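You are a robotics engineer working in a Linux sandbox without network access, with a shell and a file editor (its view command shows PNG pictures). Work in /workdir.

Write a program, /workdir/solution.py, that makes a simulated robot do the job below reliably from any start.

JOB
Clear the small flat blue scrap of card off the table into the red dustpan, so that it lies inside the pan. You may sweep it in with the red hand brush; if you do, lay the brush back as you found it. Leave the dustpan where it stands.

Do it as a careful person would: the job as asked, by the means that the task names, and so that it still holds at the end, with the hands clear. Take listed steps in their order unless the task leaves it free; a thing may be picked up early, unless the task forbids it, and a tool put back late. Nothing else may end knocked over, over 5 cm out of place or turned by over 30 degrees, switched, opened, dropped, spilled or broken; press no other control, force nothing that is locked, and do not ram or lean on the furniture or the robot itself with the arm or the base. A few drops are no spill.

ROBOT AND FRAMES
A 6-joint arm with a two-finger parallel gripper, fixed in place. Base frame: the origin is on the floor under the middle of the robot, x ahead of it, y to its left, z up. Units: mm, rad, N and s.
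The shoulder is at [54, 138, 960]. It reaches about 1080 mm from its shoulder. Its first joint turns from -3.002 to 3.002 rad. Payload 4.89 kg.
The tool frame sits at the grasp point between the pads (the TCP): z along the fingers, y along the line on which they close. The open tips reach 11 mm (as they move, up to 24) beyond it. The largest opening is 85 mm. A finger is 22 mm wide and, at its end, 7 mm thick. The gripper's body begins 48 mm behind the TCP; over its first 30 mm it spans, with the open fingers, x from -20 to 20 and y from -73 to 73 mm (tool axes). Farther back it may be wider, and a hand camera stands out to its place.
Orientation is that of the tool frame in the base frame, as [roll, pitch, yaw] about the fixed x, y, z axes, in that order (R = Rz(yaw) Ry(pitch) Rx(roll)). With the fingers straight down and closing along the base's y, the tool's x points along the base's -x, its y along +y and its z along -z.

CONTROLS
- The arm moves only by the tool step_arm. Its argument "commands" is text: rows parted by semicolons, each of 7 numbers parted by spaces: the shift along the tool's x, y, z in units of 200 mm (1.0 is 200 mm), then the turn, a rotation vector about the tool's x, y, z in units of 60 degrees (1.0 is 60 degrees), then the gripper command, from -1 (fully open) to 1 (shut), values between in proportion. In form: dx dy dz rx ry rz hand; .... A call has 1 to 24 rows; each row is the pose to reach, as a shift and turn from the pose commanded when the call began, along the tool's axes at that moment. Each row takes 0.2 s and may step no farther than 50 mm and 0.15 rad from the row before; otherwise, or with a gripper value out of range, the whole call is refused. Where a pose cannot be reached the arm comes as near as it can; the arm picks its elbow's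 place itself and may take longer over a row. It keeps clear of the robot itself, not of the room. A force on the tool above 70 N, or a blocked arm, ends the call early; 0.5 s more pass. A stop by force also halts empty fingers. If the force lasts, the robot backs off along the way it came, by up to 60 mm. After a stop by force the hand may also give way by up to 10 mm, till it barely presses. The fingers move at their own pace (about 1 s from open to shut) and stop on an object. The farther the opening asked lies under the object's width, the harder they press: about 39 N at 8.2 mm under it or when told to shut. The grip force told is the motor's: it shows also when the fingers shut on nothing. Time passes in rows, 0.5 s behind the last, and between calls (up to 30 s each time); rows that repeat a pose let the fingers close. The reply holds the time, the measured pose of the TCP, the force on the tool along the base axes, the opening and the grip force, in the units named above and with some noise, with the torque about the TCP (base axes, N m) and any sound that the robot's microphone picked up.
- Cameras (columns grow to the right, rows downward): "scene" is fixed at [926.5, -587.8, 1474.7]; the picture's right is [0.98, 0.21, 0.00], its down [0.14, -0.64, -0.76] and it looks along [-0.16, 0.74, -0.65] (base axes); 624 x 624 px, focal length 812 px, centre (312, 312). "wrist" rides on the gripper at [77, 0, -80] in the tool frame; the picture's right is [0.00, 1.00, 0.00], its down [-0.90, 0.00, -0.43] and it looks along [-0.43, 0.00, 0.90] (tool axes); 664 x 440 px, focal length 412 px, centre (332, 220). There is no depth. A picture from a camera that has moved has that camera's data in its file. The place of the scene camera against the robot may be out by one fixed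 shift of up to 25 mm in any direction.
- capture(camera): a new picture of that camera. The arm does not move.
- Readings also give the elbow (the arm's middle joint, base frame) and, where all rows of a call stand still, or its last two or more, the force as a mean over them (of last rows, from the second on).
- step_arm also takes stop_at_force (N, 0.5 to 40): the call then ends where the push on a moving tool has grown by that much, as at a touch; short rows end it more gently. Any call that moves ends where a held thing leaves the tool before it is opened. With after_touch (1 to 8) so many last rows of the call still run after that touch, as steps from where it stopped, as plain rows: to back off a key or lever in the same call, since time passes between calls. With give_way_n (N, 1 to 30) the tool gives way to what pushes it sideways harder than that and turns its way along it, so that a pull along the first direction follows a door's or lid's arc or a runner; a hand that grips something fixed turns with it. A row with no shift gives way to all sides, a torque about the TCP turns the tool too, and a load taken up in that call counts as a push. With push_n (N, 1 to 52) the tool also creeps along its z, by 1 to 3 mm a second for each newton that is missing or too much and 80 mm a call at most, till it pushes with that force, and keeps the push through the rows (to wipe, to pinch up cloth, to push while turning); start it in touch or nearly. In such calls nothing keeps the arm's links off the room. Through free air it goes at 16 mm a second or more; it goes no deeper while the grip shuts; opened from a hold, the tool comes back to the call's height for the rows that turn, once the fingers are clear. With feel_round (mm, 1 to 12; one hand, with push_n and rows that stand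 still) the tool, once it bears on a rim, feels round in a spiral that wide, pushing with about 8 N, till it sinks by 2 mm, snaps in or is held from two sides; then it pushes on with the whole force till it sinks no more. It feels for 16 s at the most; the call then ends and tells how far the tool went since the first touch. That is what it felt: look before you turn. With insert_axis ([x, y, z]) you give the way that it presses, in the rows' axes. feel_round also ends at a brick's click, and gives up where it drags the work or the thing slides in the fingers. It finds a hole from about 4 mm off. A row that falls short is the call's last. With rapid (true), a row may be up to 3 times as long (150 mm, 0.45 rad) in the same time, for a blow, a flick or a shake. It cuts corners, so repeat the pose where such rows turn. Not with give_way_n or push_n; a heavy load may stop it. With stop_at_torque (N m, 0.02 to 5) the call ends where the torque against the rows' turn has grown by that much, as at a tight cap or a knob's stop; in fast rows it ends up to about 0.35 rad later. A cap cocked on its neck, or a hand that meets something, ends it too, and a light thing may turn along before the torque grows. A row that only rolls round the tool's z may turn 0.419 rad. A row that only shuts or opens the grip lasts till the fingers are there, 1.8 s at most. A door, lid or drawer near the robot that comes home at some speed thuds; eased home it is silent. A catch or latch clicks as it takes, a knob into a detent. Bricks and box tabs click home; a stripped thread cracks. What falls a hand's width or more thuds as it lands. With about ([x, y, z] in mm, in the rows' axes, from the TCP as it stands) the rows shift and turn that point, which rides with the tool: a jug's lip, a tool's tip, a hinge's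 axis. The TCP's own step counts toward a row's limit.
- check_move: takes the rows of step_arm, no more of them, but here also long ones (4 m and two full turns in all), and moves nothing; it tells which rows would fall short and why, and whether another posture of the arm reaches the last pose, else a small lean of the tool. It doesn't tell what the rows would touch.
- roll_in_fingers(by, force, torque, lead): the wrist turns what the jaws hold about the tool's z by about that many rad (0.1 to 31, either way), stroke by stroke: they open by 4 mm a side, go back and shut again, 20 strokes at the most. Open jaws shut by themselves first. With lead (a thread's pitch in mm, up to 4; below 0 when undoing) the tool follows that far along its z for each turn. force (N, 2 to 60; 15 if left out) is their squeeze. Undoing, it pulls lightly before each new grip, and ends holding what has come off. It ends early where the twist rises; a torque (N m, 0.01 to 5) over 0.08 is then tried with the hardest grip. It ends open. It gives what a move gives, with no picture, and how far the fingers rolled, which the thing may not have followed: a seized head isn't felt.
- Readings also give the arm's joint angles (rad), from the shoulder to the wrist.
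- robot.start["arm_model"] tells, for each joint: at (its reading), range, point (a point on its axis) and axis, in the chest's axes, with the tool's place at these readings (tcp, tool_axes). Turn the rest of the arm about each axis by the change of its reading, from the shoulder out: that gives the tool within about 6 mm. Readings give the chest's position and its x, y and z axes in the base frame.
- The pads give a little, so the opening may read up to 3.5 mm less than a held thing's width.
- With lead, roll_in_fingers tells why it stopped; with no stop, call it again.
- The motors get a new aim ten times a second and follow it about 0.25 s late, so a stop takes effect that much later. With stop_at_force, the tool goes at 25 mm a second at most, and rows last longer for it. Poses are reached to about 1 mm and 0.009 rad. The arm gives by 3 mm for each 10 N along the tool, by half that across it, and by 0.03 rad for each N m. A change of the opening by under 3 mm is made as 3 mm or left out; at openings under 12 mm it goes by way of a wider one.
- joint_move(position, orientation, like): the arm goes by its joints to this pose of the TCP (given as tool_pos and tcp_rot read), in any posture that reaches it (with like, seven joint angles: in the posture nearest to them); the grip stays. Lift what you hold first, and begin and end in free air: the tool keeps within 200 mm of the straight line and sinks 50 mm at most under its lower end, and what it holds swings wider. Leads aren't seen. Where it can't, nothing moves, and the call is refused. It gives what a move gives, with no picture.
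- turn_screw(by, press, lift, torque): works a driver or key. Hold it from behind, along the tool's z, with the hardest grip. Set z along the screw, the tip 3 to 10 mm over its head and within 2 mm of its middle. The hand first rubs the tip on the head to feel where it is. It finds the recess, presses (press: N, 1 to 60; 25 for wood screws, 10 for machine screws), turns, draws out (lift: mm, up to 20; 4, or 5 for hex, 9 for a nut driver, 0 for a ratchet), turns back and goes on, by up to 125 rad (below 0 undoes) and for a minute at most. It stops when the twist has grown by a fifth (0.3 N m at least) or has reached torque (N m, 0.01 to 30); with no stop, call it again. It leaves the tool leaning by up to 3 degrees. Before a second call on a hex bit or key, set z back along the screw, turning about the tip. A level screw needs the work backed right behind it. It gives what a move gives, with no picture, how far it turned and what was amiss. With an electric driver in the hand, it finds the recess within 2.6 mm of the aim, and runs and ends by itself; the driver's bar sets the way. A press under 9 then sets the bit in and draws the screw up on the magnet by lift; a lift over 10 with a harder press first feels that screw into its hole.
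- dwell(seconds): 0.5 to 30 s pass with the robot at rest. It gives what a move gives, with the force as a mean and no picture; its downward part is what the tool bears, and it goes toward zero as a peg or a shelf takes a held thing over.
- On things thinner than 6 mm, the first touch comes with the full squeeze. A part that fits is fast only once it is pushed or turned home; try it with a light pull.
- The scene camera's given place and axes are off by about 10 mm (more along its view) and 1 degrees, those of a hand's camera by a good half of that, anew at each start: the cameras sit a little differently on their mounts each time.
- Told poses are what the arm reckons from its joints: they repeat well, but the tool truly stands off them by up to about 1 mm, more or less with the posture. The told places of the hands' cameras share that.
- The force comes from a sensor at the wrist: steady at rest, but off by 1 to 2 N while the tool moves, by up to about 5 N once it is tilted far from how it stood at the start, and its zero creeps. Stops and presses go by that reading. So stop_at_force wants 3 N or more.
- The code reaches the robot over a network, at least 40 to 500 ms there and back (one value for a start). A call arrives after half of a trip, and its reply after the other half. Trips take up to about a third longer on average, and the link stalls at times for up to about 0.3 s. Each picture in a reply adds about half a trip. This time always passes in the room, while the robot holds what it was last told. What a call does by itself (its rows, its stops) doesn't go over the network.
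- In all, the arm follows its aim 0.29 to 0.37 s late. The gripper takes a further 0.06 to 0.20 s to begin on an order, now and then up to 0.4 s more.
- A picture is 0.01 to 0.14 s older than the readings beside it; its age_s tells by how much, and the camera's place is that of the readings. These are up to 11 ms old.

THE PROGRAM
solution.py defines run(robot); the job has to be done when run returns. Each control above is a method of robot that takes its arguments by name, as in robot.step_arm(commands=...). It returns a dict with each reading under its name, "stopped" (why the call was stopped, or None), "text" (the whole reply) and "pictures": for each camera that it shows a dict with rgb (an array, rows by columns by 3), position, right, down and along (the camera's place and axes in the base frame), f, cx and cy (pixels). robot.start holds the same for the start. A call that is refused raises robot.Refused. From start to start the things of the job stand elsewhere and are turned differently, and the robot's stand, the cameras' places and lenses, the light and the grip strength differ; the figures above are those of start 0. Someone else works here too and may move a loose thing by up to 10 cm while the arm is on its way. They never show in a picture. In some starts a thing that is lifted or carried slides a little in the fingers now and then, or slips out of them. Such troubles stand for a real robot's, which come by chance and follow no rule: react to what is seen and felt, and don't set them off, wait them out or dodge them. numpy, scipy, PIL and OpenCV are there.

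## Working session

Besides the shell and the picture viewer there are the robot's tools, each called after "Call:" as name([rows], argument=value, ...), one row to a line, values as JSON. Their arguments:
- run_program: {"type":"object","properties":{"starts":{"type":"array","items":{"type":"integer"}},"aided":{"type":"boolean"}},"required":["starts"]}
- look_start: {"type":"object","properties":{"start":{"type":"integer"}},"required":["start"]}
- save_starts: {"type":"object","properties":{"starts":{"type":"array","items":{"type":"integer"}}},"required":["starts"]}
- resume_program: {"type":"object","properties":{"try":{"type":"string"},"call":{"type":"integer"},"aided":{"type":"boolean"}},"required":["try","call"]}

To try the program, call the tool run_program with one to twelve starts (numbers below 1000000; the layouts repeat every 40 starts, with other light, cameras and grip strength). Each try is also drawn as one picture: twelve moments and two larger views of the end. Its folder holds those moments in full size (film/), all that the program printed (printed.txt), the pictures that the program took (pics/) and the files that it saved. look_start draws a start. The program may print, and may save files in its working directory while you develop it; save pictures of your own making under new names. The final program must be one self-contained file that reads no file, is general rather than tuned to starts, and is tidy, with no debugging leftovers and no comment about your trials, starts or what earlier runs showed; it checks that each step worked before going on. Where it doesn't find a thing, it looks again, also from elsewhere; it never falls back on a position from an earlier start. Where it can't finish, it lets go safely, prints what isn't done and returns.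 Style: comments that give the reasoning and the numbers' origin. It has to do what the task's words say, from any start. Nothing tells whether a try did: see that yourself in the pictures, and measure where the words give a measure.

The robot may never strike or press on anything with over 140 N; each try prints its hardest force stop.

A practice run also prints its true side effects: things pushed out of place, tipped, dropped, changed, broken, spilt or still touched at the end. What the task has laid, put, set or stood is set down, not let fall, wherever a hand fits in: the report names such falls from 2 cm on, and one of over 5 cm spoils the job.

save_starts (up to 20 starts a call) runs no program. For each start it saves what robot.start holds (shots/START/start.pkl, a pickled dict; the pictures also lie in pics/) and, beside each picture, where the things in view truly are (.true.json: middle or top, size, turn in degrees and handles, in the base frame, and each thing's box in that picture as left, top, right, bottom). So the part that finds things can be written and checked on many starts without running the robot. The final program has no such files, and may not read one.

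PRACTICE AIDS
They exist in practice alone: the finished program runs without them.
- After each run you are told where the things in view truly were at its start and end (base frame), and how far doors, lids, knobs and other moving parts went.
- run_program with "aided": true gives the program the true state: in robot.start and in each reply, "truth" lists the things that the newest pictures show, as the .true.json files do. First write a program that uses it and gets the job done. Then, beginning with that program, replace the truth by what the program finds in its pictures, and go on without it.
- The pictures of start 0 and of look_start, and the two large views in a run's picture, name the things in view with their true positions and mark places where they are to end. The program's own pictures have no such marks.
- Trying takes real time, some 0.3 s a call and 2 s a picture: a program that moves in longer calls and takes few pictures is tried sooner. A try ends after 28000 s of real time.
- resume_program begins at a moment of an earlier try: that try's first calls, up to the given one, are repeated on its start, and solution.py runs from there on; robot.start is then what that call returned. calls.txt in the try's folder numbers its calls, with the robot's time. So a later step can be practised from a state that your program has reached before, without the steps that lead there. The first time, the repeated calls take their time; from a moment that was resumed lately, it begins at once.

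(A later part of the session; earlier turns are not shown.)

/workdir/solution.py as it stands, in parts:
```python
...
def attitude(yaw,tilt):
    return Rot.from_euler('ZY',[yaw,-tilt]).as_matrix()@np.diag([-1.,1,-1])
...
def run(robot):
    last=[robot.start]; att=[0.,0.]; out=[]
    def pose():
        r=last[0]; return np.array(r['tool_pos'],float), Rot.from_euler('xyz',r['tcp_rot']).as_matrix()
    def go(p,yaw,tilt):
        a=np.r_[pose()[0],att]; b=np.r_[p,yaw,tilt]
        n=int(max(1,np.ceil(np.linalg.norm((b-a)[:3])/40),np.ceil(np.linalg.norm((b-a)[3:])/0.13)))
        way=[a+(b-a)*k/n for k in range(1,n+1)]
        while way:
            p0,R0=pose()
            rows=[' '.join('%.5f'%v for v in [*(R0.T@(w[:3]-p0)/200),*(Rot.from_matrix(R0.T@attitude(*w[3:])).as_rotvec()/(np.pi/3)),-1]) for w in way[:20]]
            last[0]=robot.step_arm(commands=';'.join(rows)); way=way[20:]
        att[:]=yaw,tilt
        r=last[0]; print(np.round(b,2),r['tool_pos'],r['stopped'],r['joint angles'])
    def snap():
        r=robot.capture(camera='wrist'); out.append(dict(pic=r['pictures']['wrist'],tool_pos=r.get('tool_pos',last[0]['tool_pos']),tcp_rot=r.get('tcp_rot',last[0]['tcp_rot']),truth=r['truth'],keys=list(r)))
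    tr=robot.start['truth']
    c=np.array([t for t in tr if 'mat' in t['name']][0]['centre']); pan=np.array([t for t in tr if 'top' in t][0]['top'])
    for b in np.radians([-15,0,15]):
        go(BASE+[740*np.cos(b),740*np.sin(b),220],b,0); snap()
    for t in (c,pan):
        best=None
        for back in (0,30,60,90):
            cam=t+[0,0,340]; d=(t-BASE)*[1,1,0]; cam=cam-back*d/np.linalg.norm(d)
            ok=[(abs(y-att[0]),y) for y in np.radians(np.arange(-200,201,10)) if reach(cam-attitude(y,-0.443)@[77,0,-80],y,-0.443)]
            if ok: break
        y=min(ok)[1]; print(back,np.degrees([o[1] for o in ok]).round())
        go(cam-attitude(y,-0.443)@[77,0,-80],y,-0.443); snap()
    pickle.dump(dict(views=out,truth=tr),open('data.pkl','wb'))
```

Call:
run_program(starts=[1,4,5,7,8,9,11,13,14,18,22,27], aided=true)

```text
start 1: the program crashed; ended at 8 s after 9 calls; force stops 0; side effects: none; picture: runs/004_start1/film.png
truly, at the start (base frame, mm): mosquito mat middle [849.0, 297.0, 862.0], turned -165.0 degrees; dustpan top [900.0, -120.0, 865.0], turned 90.0 degrees
truly, at the end (base frame, mm): mosquito mat middle [849.0, 297.0, 862.0], turned -165.0 degrees; dustpan top [900.0, -120.0, 865.0], turned 90.0 degrees; hand brush middle [920.0, 411.0, 899.0], turned -90.0 degrees; blue mug middle [1103.0, 236.0, 906.0], turned -130.0 degrees; egg middle [1120.0, 136.0, 885.0], turned -1.0 degrees; egg middle [1120.0, 90.0, 885.0], turned 1.0 degrees; egg tray middle [1120.0, 90.0, 871.0], turned -90.0 degrees; dustpan middle [900.0, -158.0, 892.0], turned 90.0 degrees
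[ 7.7479e+02 -1.9153e+02  1.1800e+03 -2.6000e-01  0.0000e+00] [774.1, -191.4, 1180.0] None [-0.445, 0.641, 0.0, 0.616, 1.257, 1.567, -0.185]
[ 800.    0. 1180.    0.    0.] [801.4, 0.3, 1179.2] None [-0.18, 0.654, 0.0, 0.593, 1.244, 1.576, -0.176]
[7.7479e+02 1.9153e+02 1.1800e+03 2.6000e-01 0.0000e+00] [773.7, 191.5, 1180.3] None [0.079, 0.641, 0.0, 0.616, 1.257, 1.567, -0.187]
0 [-150. -140. -130. -120. -110. -100.  -90.  -80.  120.  130.  140.  150.
  160.  170.  180.]
[ 8.55130e+02  2.62260e+02  1.09672e+03 -1.40000e+00 -4.40000e-01] [797.5, 212.1, 1154.9] None [0.091, 0.979, 0.0, 0.028, 0.885, 1.529, 0.335]
0 [-180. -170. -160. -150. -140. -130. -120.  100.  110.  120.  130.  140.
  150.]
Traceback (most recent call last):
  File "solution.py", line 40, in run
    go(cam-attitude(y,-0.443)@[77,0,-80],y,-0.443); snap()
    ~~^^^^^^^^^^^^^^^^^^^^^^^^^^^^^^^^^^^^^^^^^^^^
  File "solution.py", line 24, in go
    last[0]=robot.step_arm(commands=';'.join(rows)); way=way[20:]
            ~~~~~~~~~~~~~~^^^^^^^^^^^^^^^^^^^^^^^^^
Refused: row 1 steps farther than a row can; nothing moved

start 4: the program crashed; ended at 9 s after 9 calls; force stops 0; side effects: none; picture: runs/004_start4/film.png
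truly, at the start (base frame, mm): mosquito mat middle [802.0, 207.0, 862.0], turned -24.0 degrees; dustpan top [892.0, -32.0, 865.0], turned -85.0 degrees
truly, at the end (base frame, mm): mosquito mat middle [802.0, 207.0, 862.0], turned -24.0 degrees; dustpan top [892.0, -32.0, 865.0], turned -85.0 degrees; dustpan middle [889.0, 6.0, 892.0], turned -85.0 degrees; hand brush middle [920.0, 511.0, 899.0], turned -90.0 degrees; blue mug middle [1103.0, 336.0, 906.0], turned -130.0 degrees
[ 7.7479e+02 -1.9153e+02  1.1800e+03 -2.6000e-01  0.0000e+00] [775.2, -191.3, 1180.4] None [-0.443, 0.649, 0.0, 0.6, 1.25, 1.573, -0.183]
[ 800.    0. 1180.    0.    0.] [800.4, 0.5, 1179.7] None [-0.183, 0.646, 0.0, 0.607, 1.253, 1.567, -0.18]
[7.7479e+02 1.9153e+02 1.1800e+03 2.6000e-01 0.0000e+00] [774.1, 190.9, 1179.7] None [0.08, 0.642, 0.0, 0.614, 1.255, 1.576, -0.183]
0 [-160. -150. -140. -130. -120. -110. -100.  -90.  -80.  -70.  -60.   90.
  100.  110.  120.  130.  140.  150.  160.  170.]
[ 8.19640e+02  1.76450e+02  1.09672e+03 -1.05000e+00 -4.40000e-01] [799.3, 181.5, 1129.7] None [0.019, 1.014, 0.0, 0.021, 0.813, 1.433, 0.517]
0 [-180. -170. -160. -150. -140. -130. -120. -110. -100.  100.  110.  120.
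  130.  140.  150.]
Traceback (most recent call last):
  File "solution.py", line 40, in run
    go(cam-attitude(y,-0.443)@[77,0,-80],y,-0.443); snap()
    ~~^^^^^^^^^^^^^^^^^^^^^^^^^^^^^^^^^^^^^^^^^^^^
  File "solution.py", line 24, in go
    last[0]=robot.step_arm(commands=';'.join(rows)); way=way[20:]
            ~~~~~~~~~~~~~~^^^^^^^^^^^^^^^^^^^^^^^^^
Refused: row 1 steps farther than a row can; nothing moved

start 5: the program crashed; ended at 11 s after 9 calls; force stops 0; side effects: none; picture: runs/004_start5/film.png
truly, at the start (base frame, mm): mosquito mat middle [853.0, 220.0, 862.0], turned 91.0 degrees; dustpan top [850.0, -120.0, 865.0], turned 90.0 degrees
truly, at the end (base frame, mm): mosquito mat middle [853.0, 220.0, 862.0], turned 91.0 degrees; dustpan top [850.0, -120.0, 865.0], turned 90.0 degrees; hand brush middle [870.0, 411.0, 899.0], turned -90.0 degrees; blue mug middle [1053.0, 236.0, 906.0], turned -130.0 degrees; egg middle [1070.0, 136.0, 885.0], turned -1.0 degrees; egg middle [1070.0, 90.0, 885.0], turned 1.0 degrees; egg tray middle [1070.0, 90.0, 871.0], turned -90.0 degrees; egg middle [1070.0, 44.0, 885.0], turned 1.0 degrees; dustpan middle [850.0, -158.0, 892.0], turned 90.0 degrees
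truly, parts that move: nutcracker lever turns from -100 (shut) to 6 (open) degrees: -100 at the start, -100 to -100 on the way, -100 at the end
[ 7.7479e+02 -1.9153e+02  1.1800e+03 -2.6000e-01  0.0000e+00] [774.3, -191.8, 1180.6] None [-0.445, 0.648, 0.0, 0.602, 1.246, 1.569, -0.183]
[ 800.    0. 1180.    0.    0.] [800.2, 0.5, 1179.0] None [-0.182, 0.642, 0.0, 0.618, 1.262, 1.571, -0.183]
[7.7479e+02 1.9153e+02 1.1800e+03 2.6000e-01 0.0000e+00] [775.2, 191.5, 1179.8] None [0.082, 0.646, 0.0, 0.607, 1.253, 1.578, -0.176]
0 [-160. -150. -140. -130. -120. -110. -100.  -90.  -80.  110.  120.  130.
  140.  150.  160.  170.]
[ 8.59130e+02  1.85260e+02  1.09672e+03 -1.40000e+00 -4.40000e-01] [802.0, 189.3, 1151.6] None [0.056, 0.984, 0.0, 0.021, 0.869, 1.515, 0.335]
0 [-180. -170. -160. -150. -140. -130. -120. -110. -100.   80.   90.  100.
  110.  120.  130.  140.  150.]
Traceback (most recent call last):
  File "solution.py", line 40, in run
    go(cam-attitude(y,-0.443)@[77,0,-80],y,-0.443); snap()
    ~~^^^^^^^^^^^^^^^^^^^^^^^^^^^^^^^^^^^^^^^^^^^^
  File "solution.py", line 24, in go
    last[0]=robot.step_arm(commands=';'.join(rows)); way=way[20:]
            ~~~~~~~~~~~~~~^^^^^^^^^^^^^^^^^^^^^^^^^
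Refused: row 1 steps farther than a row can; nothing moved

start 7: the program crashed; ended at 11 s after 9 calls; force stops 0; side effects: none; picture: runs/004_start7/film.png
truly, at the start (base frame, mm): mosquito mat middle [848.0, 317.0, 862.0], turned 13.0 degrees; dustpan top [900.0, -120.0, 865.0], turned 90.0 degrees
truly, at the end (base frame, mm): mosquito mat middle [848.0, 317.0, 862.0], turned 13.0 degrees; dustpan top [900.0, -120.0, 865.0], turned 90.0 degrees; hand brush middle [920.0, 410.0, 899.0], turned -90.0 degrees; blue mug middle [1103.0, 236.0, 906.0], turned -130.0 degrees
truly, parts that move: nutcracker lever turns from -100 (shut) to 6 (open) degrees: -100 at the start, -100 to -100 on the way, -100 at the end
[ 7.7479e+02 -1.9153e+02  1.1800e+03 -2.6000e-01  0.0000e+00] [775.5, -191.1, 1179.6] None [-0.443, 0.644, 0.0, 0.613, 1.257, 1.569, -0.182]
[ 800.    0. 1180.    0.    0.] [799.2, 1.0, 1180.1] None [-0.182, 0.641, 0.0, 0.614, 1.255, 1.569, -0.182]
[7.7479e+02 1.9153e+02 1.1800e+03 2.6000e-01 0.0000e+00] [774.5, 191.0, 1178.9] None [0.082, 0.644, 0.0, 0.611, 1.253, 1.578, -0.18]
0 [-150. -140. -130. -120. -110. -100.  -90.  130.  140.  150.  160.  170.
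  180.]
[ 8.48000e+02  2.81720e+02  1.09672e+03 -1.57000e+00 -4.40000e-01] [797.2, 220.9, 1150.9] None [0.094, 0.976, 0.0, 0.045, 0.894, 1.504, 0.435]
0 [-180. -170. -160. -150. -140. -130. -120.  100.  110.  120.  130.  140.
  150.]
Traceback (most recent call last):
  File "solution.py", line 40, in run
    go(cam-attitude(y,-0.443)@[77,0,-80],y,-0.443); snap()
    ~~^^^^^^^^^^^^^^^^^^^^^^^^^^^^^^^^^^^^^^^^^^^^
  File "solution.py", line 24, in go
    last[0]=robot.step_arm(commands=';'.join(rows)); way=way[20:]
            ~~~~~~~~~~~~~~^^^^^^^^^^^^^^^^^^^^^^^^^
Refused: row 1 steps farther than a row can; nothing moved

start 8: the program crashed; ended at 10 s after 9 calls; force stops 0; side effects: none; picture: runs/004_start8/film.png
truly, at the start (base frame, mm): mosquito mat middle [856.0, 381.0, 862.0], turned -124.0 degrees; dustpan top [890.0, -166.0, 865.0], turned -93.0 degrees
truly, at the end (base frame, mm): mosquito mat middle [856.0, 381.0, 862.0], turned -124.0 degrees; dustpan top [890.0, -166.0, 865.0], turned -93.0 degrees; hand brush middle [920.0, 460.0, 899.0], turned -90.0 degrees; blue mug middle [1103.0, 286.0, 906.0], turned -130.0 degrees; egg middle [1120.0, 186.0, 885.0], turned -1.0 degrees; egg middle [1120.0, 140.0, 885.0], turned 1.0 degrees; egg tray middle [1120.0, 140.0, 871.0], turned -90.0 degrees; egg middle [1120.0, 94.0, 885.0], turned 1.0 degrees
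[ 7.7479e+02 -1.9153e+02  1.1800e+03 -2.6000e-01  0.0000e+00] [775.3, -190.6, 1179.4] None [-0.442, 0.651, 0.0, 0.599, 1.244, 1.573, -0.18]
[ 800.    0. 1180.    0.    0.] [799.1, -0.1, 1180.3] None [-0.182, 0.635, 0.0, 0.623, 1.265, 1.574, -0.18]
[7.7479e+02 1.9153e+02 1.1800e+03 2.6000e-01 0.0000e+00] [775.1, 191.1, 1181.3] None [0.079, 0.651, 0.0, 0.592, 1.239, 1.566, -0.183]
0 [-150. -140. -130. -120. -110. -100.  -90.  140.  150.  160.  170.  180.]
[ 8.56000e+02  3.45720e+02  1.09672e+03 -1.57000e+00 -4.40000e-01] [795.4, 231.9, 1158.0] None [0.117, 0.97, 0.0, 0.042, 0.909, 1.525, 0.34]
0 [-190. -180. -170. -160. -150. -140. -130. -120.   90.  100.  110.  120.
  130.  140.]
Traceback (most recent call last):
  File "solution.py", line 40, in run
    go(cam-attitude(y,-0.443)@[77,0,-80],y,-0.443); snap()
    ~~^^^^^^^^^^^^^^^^^^^^^^^^^^^^^^^^^^^^^^^^^^^^
  File "solution.py", line 24, in go
    last[0]=robot.step_arm(commands=';'.join(rows)); way=way[20:]
            ~~~~~~~~~~~~~~^^^^^^^^^^^^^^^^^^^^^^^^^
Refused: row 1 steps farther than a row can; nothing moved

start 9: the program ran to its end; ended at 13 s after 10 calls; force stops 0; side effects: none; picture: runs/004_start9/film.png
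truly, at the start (base frame, mm): mosquito mat middle [833.0, 174.0, 862.0], turned 31.0 degrees; dustpan top [900.0, -20.0, 865.0], turned 90.0 degrees
truly, at the end (base frame, mm): mosquito mat middle [833.0, 174.0, 862.0], turned 31.0 degrees; dustpan top [900.0, -20.0, 865.0], turned 90.0 degrees; dustpan middle [900.0, -58.0, 892.0], turned 90.0 degrees; slice of bread middle [1133.0, -14.0, 873.0]; bread basket middle [1135.0, -70.0, 897.0], turned -90.0 degrees; egg middle [1120.0, 144.0, 885.0], turned 1.0 degrees; slice of bread middle [1132.0, -127.0, 873.0]; egg tray middle [1120.0, 190.0, 871.0], turned -90.0 degrees
truly, parts that move: nutcracker lever turns from -100 (shut) to 6 (open) degrees: -100 at the start, -100 to -100 on the way, -100 at the end
[ 7.7479e+02 -1.9153e+02  1.1800e+03 -2.6000e-01  0.0000e+00] [774.1, -191.2, 1180.1] None [-0.445, 0.642, 0.0, 0.613, 1.253, 1.566, -0.183]
[ 800.    0. 1180.    0.    0.] [800.3, 0.3, 1178.7] None [-0.18, 0.642, 0.0, 0.618, 1.262, 1.576, -0.182]
[7.7479e+02 1.9153e+02 1.1800e+03 2.6000e-01 0.0000e+00] [775.2, 191.2, 1180.6] None [0.079, 0.648, 0.0, 0.602, 1.248, 1.567, -0.182]
0 [-160. -150. -140. -130. -120. -110. -100.  -90.  -80.  100.  110.  120.
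  130.  140.  150.  160.  170.]
[ 8.26870e+02  2.08740e+02  1.09672e+03  1.75000e+00 -4.40000e-01] [826.2, 209.1, 1096.8] None [0.229, 0.831, 0.0, 0.559, 1.363, 2.016, -1.513]
0 [-180. -170. -160. -150. -140. -130. -120. -110.  100.  110.  120.  130.
  140.  150.]
[ 8.93870e+02  1.47400e+01  1.09972e+03  1.75000e+00 -4.40000e-01] [894.6, 14.2, 1098.5] None [-0.023, 0.89, 0.0, 0.471, 1.454, 1.997, -1.791]

start 11: the program ran to its end; ended at 15 s after 10 calls; force stops 0; side effects: none; picture: runs/004_start11/film.png
truly, at the start (base frame, mm): mosquito mat middle [790.0, 100.0, 862.0], turned 82.0 degrees; dustpan top [893.0, -139.0, 865.0], turned 87.0 degrees
truly, at the end (base frame, mm): mosquito mat middle [790.0, 100.0, 862.0], turned 82.0 degrees; dustpan top [893.0, -139.0, 865.0], turned 87.0 degrees; dustpan middle [891.0, -177.0, 892.0], turned 87.0 degrees; bread basket middle [1135.0, -120.0, 897.0], turned -90.0 degrees; slice of bread middle [1133.0, -64.0, 873.0]; slice of bread middle [1132.0, -177.0, 873.0]; egg middle [1120.0, 94.0, 885.0], turned 1.0 degrees; egg middle [1120.0, 140.0, 885.0], turned 1.0 degrees; egg tray middle [1120.0, 140.0, 871.0], turned -90.0 degrees; egg middle [1120.0, 186.0, 885.0], turned -1.0 degrees
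truly, parts that move: nutcracker lever turns from -100 (shut) to 6 (open) degrees: -100 at the start, -100 to -100 on the way, -100 at the end
[ 7.7479e+02 -1.9153e+02  1.1800e+03 -2.6000e-01  0.0000e+00] [774.3, -192.2, 1180.0] None [-0.445, 0.642, 0.0, 0.613, 1.257, 1.571, -0.188]
[ 800.    0. 1180.    0.    0.] [801.7, 0.6, 1179.2] None [-0.18, 0.653, 0.0, 0.597, 1.248, 1.573, -0.178]
[7.7479e+02 1.9153e+02 1.1800e+03 2.6000e-01 0.0000e+00] [774.6, 191.5, 1180.9] None [0.08, 0.648, 0.0, 0.602, 1.248, 1.574, -0.18]
0 [-170. -160. -150. -140. -130. -120. -110. -100.  -90.  -80.  -70.  -60.
   70.   80.   90.  100.  110.  120.  130.  140.  150.  160.]
[ 8.02060e+02  1.33150e+02  1.09672e+03  1.22000e+00 -4.40000e-01] [802.1, 133.8, 1096.0] None [0.124, 0.866, 0.0, 0.447, 1.1, 1.962, -1.054]
0 [-180. -170. -160. -150. -140. -130. -120.   90.  100.  110.  120.  130.
  140.  150.]
[ 8.93000e+02 -1.03720e+02  1.09972e+03  1.57000e+00 -4.40000e-01] [894.4, -104.2, 1098.7] None [-0.162, 0.955, 0.0, 0.344, 1.372, 2.004, -1.754]

start 13: the program crashed; ended at 12 s after 9 calls; force stops 0; side effects: none; picture: runs/004_start13/film.png
truly, at the start (base frame, mm): mosquito mat middle [925.0, 319.0, 862.0], turned -83.0 degrees; dustpan top [850.0, -20.0, 865.0], turned 90.0 degrees
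truly, at the end (base frame, mm): mosquito mat middle [925.0, 319.0, 862.0], turned -83.0 degrees; dustpan top [850.0, -20.0, 865.0], turned 90.0 degrees; hand brush middle [870.0, 510.0, 899.0], turned -90.0 degrees; dustpan middle [850.0, -58.0, 892.0], turned 90.0 degrees; egg middle [1070.0, 236.0, 885.0], turned -1.0 degrees; egg middle [1070.0, 190.0, 885.0], turned 1.0 degrees; blue mug middle [1053.0, 336.0, 906.0], turned -130.0 degrees; egg middle [1070.0, 144.0, 885.0], turned 1.0 degrees; egg tray middle [1070.0, 190.0, 871.0], turned -90.0 degrees
truly, parts that move: nutcracker lever turns from -100 (shut) to 6 (open) degrees: -100 at the start, -100 to -100 on the way, -100 at the end
[ 7.7479e+02 -1.9153e+02  1.1800e+03 -2.6000e-01  0.0000e+00] [773.7, -192.2, 1180.3] None [-0.445, 0.642, 0.0, 0.613, 1.253, 1.571, -0.18]
[ 800.    0. 1180.    0.    0.] [800.3, -0.7, 1179.5] None [-0.183, 0.642, 0.0, 0.614, 1.26, 1.571, -0.188]
[7.7479e+02 1.9153e+02 1.1800e+03 2.6000e-01 0.0000e+00] [775.2, 192.0, 1179.5] None [0.082, 0.653, 0.0, 0.595, 1.243, 1.574, -0.178]
0 [-150. -140. -130. -120. -110.  150.  160.  170.  180.]
[ 9.12940e+02  2.85850e+02  1.09672e+03 -1.92000e+00 -4.40000e-01] [804.4, 213.7, 1160.3] None [0.096, 0.969, 0.0, 0.038, 0.923, 1.539, 0.318]
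0 [-180. -170. -160. -150. -140. -130. -120. -110. -100.  -90.   80.   90.
  100.  110.  120.  130.  140.  150.]
Traceback (most recent call last):
  File "solution.py", line 40, in run
    go(cam-attitude(y,-0.443)@[77,0,-80],y,-0.443); snap()
    ~~^^^^^^^^^^^^^^^^^^^^^^^^^^^^^^^^^^^^^^^^^^^^
  File "solution.py", line 24, in go
    last[0]=robot.step_arm(commands=';'.join(rows)); way=way[20:]
            ~~~~~~~~~~~~~~^^^^^^^^^^^^^^^^^^^^^^^^^
Refused: row 1 steps farther than a row can; nothing moved

start 14: the program ran to its end; ended at 14 s after 10 calls; force stops 0; side effects: none; picture: runs/004_start14/film.png
truly, at the start (base frame, mm): mosquito mat middle [760.0, 206.0, 862.0], turned -133.0 degrees; dustpan top [831.0, -167.0, 865.0], turned -87.0 degrees
truly, at the end (base frame, mm): mosquito mat middle [760.0, 206.0, 862.0], turned -133.0 degrees; dustpan top [831.0, -167.0, 865.0], turned -87.0 degrees; dustpan middle [828.0, -129.0, 892.0], turned -87.0 degrees; bread basket middle [1085.0, -170.0, 897.0], turned -90.0 degrees; slice of bread middle [1082.0, -227.0, 873.0]; slice of bread middle [1083.0, -114.0, 873.0]
truly, parts that move: nutcracker lever turns from -100 (shut) to 6 (open) degrees: -100 at the start, -100 to -100 on the way, -100 at the end
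[ 7.7479e+02 -1.9153e+02  1.1800e+03 -2.6000e-01  0.0000e+00] [774.2, -191.0, 1180.3] None [-0.443, 0.648, 0.0, 0.602, 1.244, 1.571, -0.18]
[ 800.    0. 1180.    0.    0.] [800.0, -0.2, 1179.2] None [-0.18, 0.641, 0.0, 0.62, 1.264, 1.58, -0.18]
[7.7479e+02 1.9153e+02 1.1800e+03 2.6000e-01 0.0000e+00] [774.7, 190.8, 1182.0] None [0.077, 0.646, 0.0, 0.6, 1.244, 1.567, -0.187]
0 [-160. -150. -140. -130. -120. -110. -100.  -90.  -80.  -70.  -60.  -50.
   80.   90.  100.  110.  120.  130.  140.  150.  160.  170.]
[ 7.82670e+02  1.78980e+02  1.09672e+03 -8.70000e-01 -4.40000e-01] [782.8, 179.9, 1096.9] None [-0.044, 0.813, 0.0, 0.517, 1.018, 1.246, 0.771]
0 [-190. -180. -170. -160. -150. -140. -130. -120. -110. -100.   70.   80.
   90.  100.  110.  120.  130.  140.]
[ 8.24870e+02 -2.01740e+02  1.09972e+03 -1.75000e+00 -4.40000e-01] [823.3, -201.8, 1101.1] None [-0.553, 0.827, 0.0, 0.513, 1.169, 1.164, 1.164]

start 18: the program ran to its end; ended at 12 s after 10 calls; force stops 0; side effects: none; picture: runs/004_start18/film.png
truly, at the start (base frame, mm): mosquito mat middle [797.0, 60.0, 862.0], turned 86.0 degrees; dustpan top [884.0, -186.0, 865.0], turned -88.0 degrees
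truly, at the end (base frame, mm): mosquito mat middle [797.0, 60.0, 862.0], turned 86.0 degrees; dustpan top [884.0, -186.0, 865.0], turned -88.0 degrees; dustpan middle [883.0, -148.0, 892.0], turned -88.0 degrees; bread basket middle [1135.0, -170.0, 897.0], turned -90.0 degrees; slice of bread middle [1133.0, -114.0, 873.0]; slice of bread middle [1132.0, -227.0, 873.0]; egg middle [1120.0, 90.0, 885.0], turned 1.0 degrees; egg tray middle [1120.0, 90.0, 871.0], turned -90.0 degrees; egg middle [1120.0, 136.0, 885.0], turned -1.0 degrees
[ 7.7479e+02 -1.9153e+02  1.1800e+03 -2.6000e-01  0.0000e+00] [773.9, -192.0, 1179.7] None [-0.445, 0.642, 0.0, 0.613, 1.255, 1.567, -0.188]
[ 800.    0. 1180.    0.    0.] [801.4, 0.3, 1179.3] None [-0.18, 0.649, 0.0, 0.602, 1.251, 1.574, -0.176]
[7.7479e+02 1.9153e+02 1.1800e+03 2.6000e-01 0.0000e+00] [774.2, 191.7, 1180.6] None [0.08, 0.644, 0.0, 0.607, 1.251, 1.571, -0.18]
0 [-170. -160. -150. -140. -130. -120. -110. -100.  -90.  -80.  -70.  -60.
   70.   80.   90.  100.  110.  120.  130.  140.  150.  160.]
[ 8.09060e+02  9.31500e+01  1.09672e+03  1.22000e+00 -4.40000e-01] [808.9, 93.2, 1096.7] None [0.07, 0.845, 0.0, 0.485, 1.136, 1.969, -1.112]
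0 [-190. -180. -170. -160. -150. -140. -130. -120.   90.  100.  110.  120.
  130.  140.]
[ 8.84000e+02 -1.50720e+02  1.09972e+03  1.57000e+00 -4.40000e-01] [884.8, -152.0, 1101.1] None [-0.222, 0.895, 0.0, 0.463, 1.466, 2.002, -1.812]

start 22: the program crashed; ended at 8 s after 9 calls; force stops 0; side effects: none; picture: runs/004_start22/film.png
truly, at the start (base frame, mm): mosquito mat middle [934.0, 168.0, 862.0], turned 69.0 degrees; dustpan top [900.0, -20.0, 865.0], turned 90.0 degrees
truly, at the end (base frame, mm): mosquito mat middle [934.0, 168.0, 862.0], turned 69.0 degrees; dustpan top [900.0, -20.0, 865.0], turned 90.0 degrees; dustpan middle [900.0, -58.0, 892.0], turned 90.0 degrees; hand brush middle [920.0, 511.0, 899.0], turned -90.0 degrees; egg middle [1120.0, 236.0, 885.0], turned -1.0 degrees; egg middle [1120.0, 144.0, 885.0], turned 1.0 degrees; blue mug middle [1103.0, 336.0, 906.0], turned -130.0 degrees; egg tray middle [1120.0, 190.0, 871.0], turned -90.0 degrees
[ 7.7479e+02 -1.9153e+02  1.1800e+03 -2.6000e-01  0.0000e+00] [774.6, -191.8, 1180.1] None [-0.445, 0.649, 0.0, 0.599, 1.244, 1.569, -0.185]
[ 800.    0. 1180.    0.    0.] [800.5, 1.1, 1179.7] None [-0.18, 0.644, 0.0, 0.611, 1.258, 1.573, -0.176]
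[7.7479e+02 1.9153e+02 1.1800e+03 2.6000e-01 0.0000e+00] [773.8, 190.8, 1179.8] None [0.082, 0.639, 0.0, 0.62, 1.262, 1.58, -0.182]
0 [-160. -150. -140. -130. -120. -110.  130.  140.  150.  160.  170.]
[ 9.11330e+02  1.95020e+02  1.09672e+03  2.27000e+00 -4.40000e-01] [807.7, 191.9, 1157.9] None [0.098, 0.983, 0.0, 0.019, 0.916, 1.635, -0.665]
0 [-180. -170. -160. -150. -140. -130. -120. -110.  100.  110.  120.  130.
  140.  150.]
Traceback (most recent call last):
  File "solution.py", line 40, in run
    go(cam-attitude(y,-0.443)@[77,0,-80],y,-0.443); snap()
    ~~^^^^^^^^^^^^^^^^^^^^^^^^^^^^^^^^^^^^^^^^^^^^
  File "solution.py", line 24, in go
    last[0]=robot.step_arm(commands=';'.join(rows)); way=way[20:]
            ~~~~~~~~~~~~~~^^^^^^^^^^^^^^^^^^^^^^^^^
Refused: row 1 steps farther than a row can; nothing moved

start 27: the program crashed; ended at 8 s after 8 calls; force stops 0; side effects: none; picture: runs/004_start27/film.png
truly, at the start (base frame, mm): mosquito mat middle [979.0, 274.0, 862.0], turned 43.0 degrees; dustpan top [900.0, -70.0, 865.0], turned 90.0 degrees
truly, at the end (base frame, mm): mosquito mat middle [979.0, 274.0, 862.0], turned 43.0 degrees; dustpan top [900.0, -70.0, 865.0], turned 90.0 degrees; hand brush middle [920.0, 461.0, 899.0], turned -90.0 degrees; dustpan middle [900.0, -108.0, 892.0], turned 90.0 degrees; blue mug middle [1103.0, 286.0, 906.0], turned -130.0 degrees; egg middle [1120.0, 186.0, 885.0], turned -1.0 degrees; egg middle [1120.0, 140.0, 885.0], turned 1.0 degrees; egg middle [1120.0, 94.0, 885.0], turned 1.0 degrees; egg tray middle [1120.0, 140.0, 871.0], turned -90.0 degrees
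truly, parts that move: nutcracker lever turns from -100 (shut) to 6 (open) degrees: -100 at the start, -100 to -100 on the way, -100 at the end
[ 7.7479e+02 -1.9153e+02  1.1800e+03 -2.6000e-01  0.0000e+00] [774.3, -192.2, 1180.3] None [-0.445, 0.648, 0.0, 0.604, 1.248, 1.571, -0.182]
[ 800.    0. 1180.    0.    0.] [799.8, 0.9, 1179.0] None [-0.178, 0.639, 0.0, 0.623, 1.265, 1.58, -0.18]
[7.7479e+02 1.9153e+02 1.1800e+03 2.6000e-01 0.0000e+00] [774.8, 191.7, 1182.1] None [0.077, 0.646, 0.0, 0.604, 1.25, 1.564, -0.182]
0 [-160. -150. -140.  170.]
Traceback (most recent call last):
  File "solution.py", line 40, in run
    go(cam-attitude(y,-0.443)@[77,0,-80],y,-0.443); snap()
    ~~^^^^^^^^^^^^^^^^^^^^^^^^^^^^^^^^^^^^^^^^^^^^
  File "solution.py", line 24, in go
    last[0]=robot.step_arm(commands=';'.join(rows)); way=way[20:]
            ~~~~~~~~~~~~~~^^^^^^^^^^^^^^^^^^^^^^^^^
Refused: row 1 steps farther than a row can; nothing moved
```

```bash
cd /workdir; python3 - <<'EOF'
s=open('solution.py').read()
a=s.index("        a=np.r_[pose()[0],att]"); b=s.index("    def snap")
s=s[:a]+'''        R=attitude(yaw,tilt); like=list(robot.start['joint angles']); like[0]=float(np.arctan2(p[1],p[0])-0.17); like[6]=float(np.clip(like[0]-yaw,-3,3))
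        last[0]=robot.joint_move(position=[float(v) for v in p],orientation=[float(v) for v in Rot.from_matrix(R).as_euler('xyz')],like=like)
        att[:]=yaw,tilt
        r=last[0]; print(round(float(np.linalg.norm(np.array(r['tool_pos'])-p)),1),r['stopped'],end='; ')
'''+s[b:]
s=s.replace("; print(back,np.degrees([o[1] for o in ok]).round())","")
open('solution.py','w').write(s)
EOF
```

```text
(no output)
```

Call:
run_program(starts=[1,4,5,7,8,13,22,27], aided=true)

```text
start 1: the program ran to its end; ended at 9 s after 10 calls; force stops 0; side effects: none; picture: runs/005_start1/film.png
truly, at the start (base frame, mm): mosquito mat middle [849.0, 297.0, 862.0], turned -165.0 degrees; dustpan top [900.0, -120.0, 865.0], turned 90.0 degrees
truly, at the end (base frame, mm): mosquito mat middle [849.0, 297.0, 862.0], turned -165.0 degrees; dustpan top [900.0, -120.0, 865.0], turned 90.0 degrees; dustpan middle [900.0, -158.0, 892.0], turned 90.0 degrees; bread basket middle [1135.0, -170.0, 897.0], turned -90.0 degrees; slice of bread middle [1133.0, -114.0, 873.0]; slice of bread middle [1132.0, -227.0, 873.0]; egg middle [1120.0, 44.0, 885.0], turned 1.0 degrees; egg middle [1120.0, 90.0, 885.0], turned 1.0 degrees; egg tray middle [1120.0, 90.0, 871.0], turned -90.0 degrees; egg middle [1120.0, 136.0, 885.0], turned -1.0 degrees; toaster cancel button middle [1265.0, -60.0, 898.0], slid to -0.0 (shut 0.0, open 2.0)
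truly, parts that move: toaster cancel button slides from 0 (shut) to 2 (open) mm: -0 at the start, -0 to -0 on the way, -0 at the end
0.4 None; 1.1 None; 1.1 None; 0.5 None; 1.5 None;

start 4: the program ran to its end; ended at 11 s after 10 calls; force stops 0; side effects: none; picture: runs/005_start4/film.png
truly, at the start (base frame, mm): mosquito mat middle [802.0, 207.0, 862.0], turned -24.0 degrees; dustpan top [892.0, -32.0, 865.0], turned -85.0 degrees
truly, at the end (base frame, mm): mosquito mat middle [802.0, 207.0, 862.0], turned -24.0 degrees; dustpan top [892.0, -32.0, 865.0], turned -85.0 degrees; dustpan middle [889.0, 6.0, 892.0], turned -85.0 degrees; bread basket middle [1135.0, -70.0, 897.0], turned -90.0 degrees; slice of bread middle [1133.0, -14.0, 873.0]; slice of bread middle [1132.0, -127.0, 873.0]
0.7 None; 0.9 None; 0.8 None; 0.6 None; 1.6 None;

start 5: the program ran to its end; ended at 14 s after 10 calls; force stops 0; side effects: none; picture: runs/005_start5/film.png
truly, at the start (base frame, mm): mosquito mat middle [853.0, 220.0, 862.0], turned 91.0 degrees; dustpan top [850.0, -120.0, 865.0], turned 90.0 degrees
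truly, at the end (base frame, mm): mosquito mat middle [853.0, 220.0, 862.0], turned 91.0 degrees; dustpan top [850.0, -120.0, 865.0], turned 90.0 degrees; dustpan middle [850.0, -158.0, 892.0], turned 90.0 degrees; bread basket middle [1085.0, -170.0, 897.0], turned -90.0 degrees; slice of bread middle [1083.0, -114.0, 873.0]; slice of bread middle [1082.0, -227.0, 873.0]; egg middle [1070.0, 44.0, 885.0], turned 1.0 degrees; egg middle [1070.0, 90.0, 885.0], turned 1.0 degrees; egg tray middle [1070.0, 90.0, 871.0], turned -90.0 degrees; egg middle [1070.0, 136.0, 885.0], turned -1.0 degrees
truly, parts that move: nutcracker lever turns from -100 (shut) to 6 (open) degrees: -100 at the start, -100 to -100 on the way, -100 at the end
1.0 None; 1.3 None; 1.3 None; 0.4 None; 2.6 None;

start 7: the program ran to its end; ended at 12 s after 10 calls; force stops 0; side effects: none; picture: runs/005_start7/film.png
truly, at the start (base frame, mm): mosquito mat middle [848.0, 317.0, 862.0], turned 13.0 degrees; dustpan top [900.0, -120.0, 865.0], turned 90.0 degrees
truly, at the end (base frame, mm): mosquito mat middle [848.0, 317.0, 862.0], turned 13.0 degrees; dustpan top [900.0, -120.0, 865.0], turned 90.0 degrees; dustpan middle [900.0, -158.0, 892.0], turned 90.0 degrees; bread basket middle [1135.0, -170.0, 897.0], turned -90.0 degrees; slice of bread middle [1133.0, -114.0, 873.0]; slice of bread middle [1132.0, -227.0, 873.0]; nutcracker lever middle [1120.0, -406.0, 1070.0], turned to -100.0 degrees (shut -100.0, open 6.0); egg tray middle [1120.0, 90.0, 871.0], turned -90.0 degrees
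truly, parts that move: nutcracker lever turns from -100 (shut) to 6 (open) degrees: -100 at the start, -100 to -100 on the way, -100 at the end
1.1 None; 2.1 None; 1.4 None; 0.7 None; 2.4 None;

start 8: the program ran to its end; ended at 13 s after 10 calls; force stops 0; side effects: none; picture: runs/005_start8/film.png
truly, at the start (base frame, mm): mosquito mat middle [856.0, 381.0, 862.0], turned -124.0 degrees; dustpan top [890.0, -166.0, 865.0], turned -93.0 degrees
truly, at the end (base frame, mm): mosquito mat middle [856.0, 381.0, 862.0], turned -124.0 degrees; dustpan top [890.0, -166.0, 865.0], turned -93.0 degrees; dustpan middle [892.0, -128.0, 892.0], turned -93.0 degrees; slice of bread middle [1132.0, -177.0, 873.0]; bread basket middle [1135.0, -120.0, 897.0], turned -90.0 degrees; slice of bread middle [1133.0, -64.0, 873.0]; egg middle [1120.0, 94.0, 885.0], turned 1.0 degrees; lever nutcracker middle [1120.0, -500.0, 897.0], turned 0.0 degrees
0.8 None; 1.1 None; 0.5 None; 0.4 None; 2.5 None;

start 13: the program ran to its end; ended at 13 s after 10 calls; force stops 0; side effects: none; picture: runs/005_start13/film.png
truly, at the start (base frame, mm): mosquito mat middle [925.0, 319.0, 862.0], turned -83.0 degrees; dustpan top [850.0, -20.0, 865.0], turned 90.0 degrees
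truly, at the end (base frame, mm): mosquito mat middle [925.0, 319.0, 862.0], turned -83.0 degrees; dustpan top [850.0, -20.0, 865.0], turned 90.0 degrees; dustpan middle [850.0, -58.0, 892.0], turned 90.0 degrees; bread basket middle [1085.0, -70.0, 897.0], turned -90.0 degrees; slice of bread middle [1083.0, -14.0, 873.0]; slice of bread middle [1082.0, -127.0, 873.0]; egg middle [1070.0, 144.0, 885.0], turned 1.0 degrees; egg middle [1070.0, 190.0, 885.0], turned 1.0 degrees; egg tray middle [1070.0, 190.0, 871.0], turned -90.0 degrees; egg middle [1070.0, 236.0, 885.0], turned -1.0 degrees
truly, parts that move: nutcracker lever turns from -100 (shut) to 6 (open) degrees: -100 at the start, -100 to -100 on the way, -100 at the end
1.4 None; 1.0 None; 1.3 None; 0.7 None; 1.9 None;

start 22: the program ran to its end; ended at 11 s after 10 calls; force stops 0; side effects: none; picture: runs/005_start22/film.png
truly, at the start (base frame, mm): mosquito mat middle [934.0, 168.0, 862.0], turned 69.0 degrees; dustpan top [900.0, -20.0, 865.0], turned 90.0 degrees
truly, at the end (base frame, mm): mosquito mat middle [934.0, 168.0, 862.0], turned 69.0 degrees; dustpan top [900.0, -20.0, 865.0], turned 90.0 degrees; dustpan middle [900.0, -58.0, 892.0], turned 90.0 degrees; bread basket middle [1135.0, -70.0, 897.0], turned -90.0 degrees; slice of bread middle [1133.0, -14.0, 873.0]; egg middle [1120.0, 144.0, 885.0], turned 1.0 degrees; slice of bread middle [1132.0, -127.0, 873.0]; egg tray middle [1120.0, 190.0, 871.0], turned -90.0 degrees; egg middle [1120.0, 236.0, 885.0], turned -1.0 degrees
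1.0 None; 1.1 None; 1.0 None; 0.7 None; 1.0 None;

start 27: the program ran to its end; ended at 10 s after 10 calls; force stops 0; side effects: none; picture: runs/005_start27/film.png
truly, at the start (base frame, mm): mosquito mat middle [979.0, 274.0, 862.0], turned 43.0 degrees; dustpan top [900.0, -70.0, 865.0], turned 90.0 degrees
truly, at the end (base frame, mm): mosquito mat middle [979.0, 274.0, 862.0], turned 43.0 degrees; dustpan top [900.0, -70.0, 865.0], turned 90.0 degrees; dustpan middle [900.0, -108.0, 892.0], turned 90.0 degrees; bread basket middle [1135.0, -120.0, 897.0], turned -90.0 degrees; slice of bread middle [1133.0, -64.0, 873.0]; slice of bread middle [1132.0, -177.0, 873.0]; nutcracker lever middle [1120.0, -356.0, 1070.0], turned to -100.0 degrees (shut -100.0, open 6.0); egg middle [1120.0, 94.0, 885.0], turned 1.0 degrees; egg middle [1120.0, 140.0, 885.0], turned 1.0 degrees; egg tray middle [1120.0, 140.0, 871.0], turned -90.0 degrees; egg middle [1120.0, 186.0, 885.0], turned -1.0 degrees
truly, parts that move: nutcracker lever turns from -100 (shut) to 6 (open) degrees: -100 at the start, -100 to -100 on the way, -100 at the end
0.8 None; 1.0 None; 1.1 None; 0.3 None; 1.4 None;
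```

```bash
cd /workdir; cp solution.py probe2.py; mkdir -p data; for i in 9 11 14 18; do cp runs/004_start$i/data.pkl data/$i.pkl; done; for i in 1 4 5 7 8 13 22 27; do cp runs/005_start$i/data.pkl data/$i.pkl; done
python3 - <<'EOF'
import pickle,cv2,numpy as np
rows=[]
for i in (4,8,9,13,14,27):
    d=pickle.load(open(f'data/{i}.pkl','rb'))
    rows.append(np.hstack([cv2.resize(v['pic']['rgb'],None,fx=.68,fy=.68,interpolation=cv2.INTER_AREA) for v in [d['views'][k] for k in (0,2,3,4)]]))
print(d['views'][0]['keys'])
cv2.imwrite('/tmp/a.png',np.vstack(rows)[...,::-1])
EOF
```

```text
['stopped', 'text', 'taken', 'truth', 'pictures']
```

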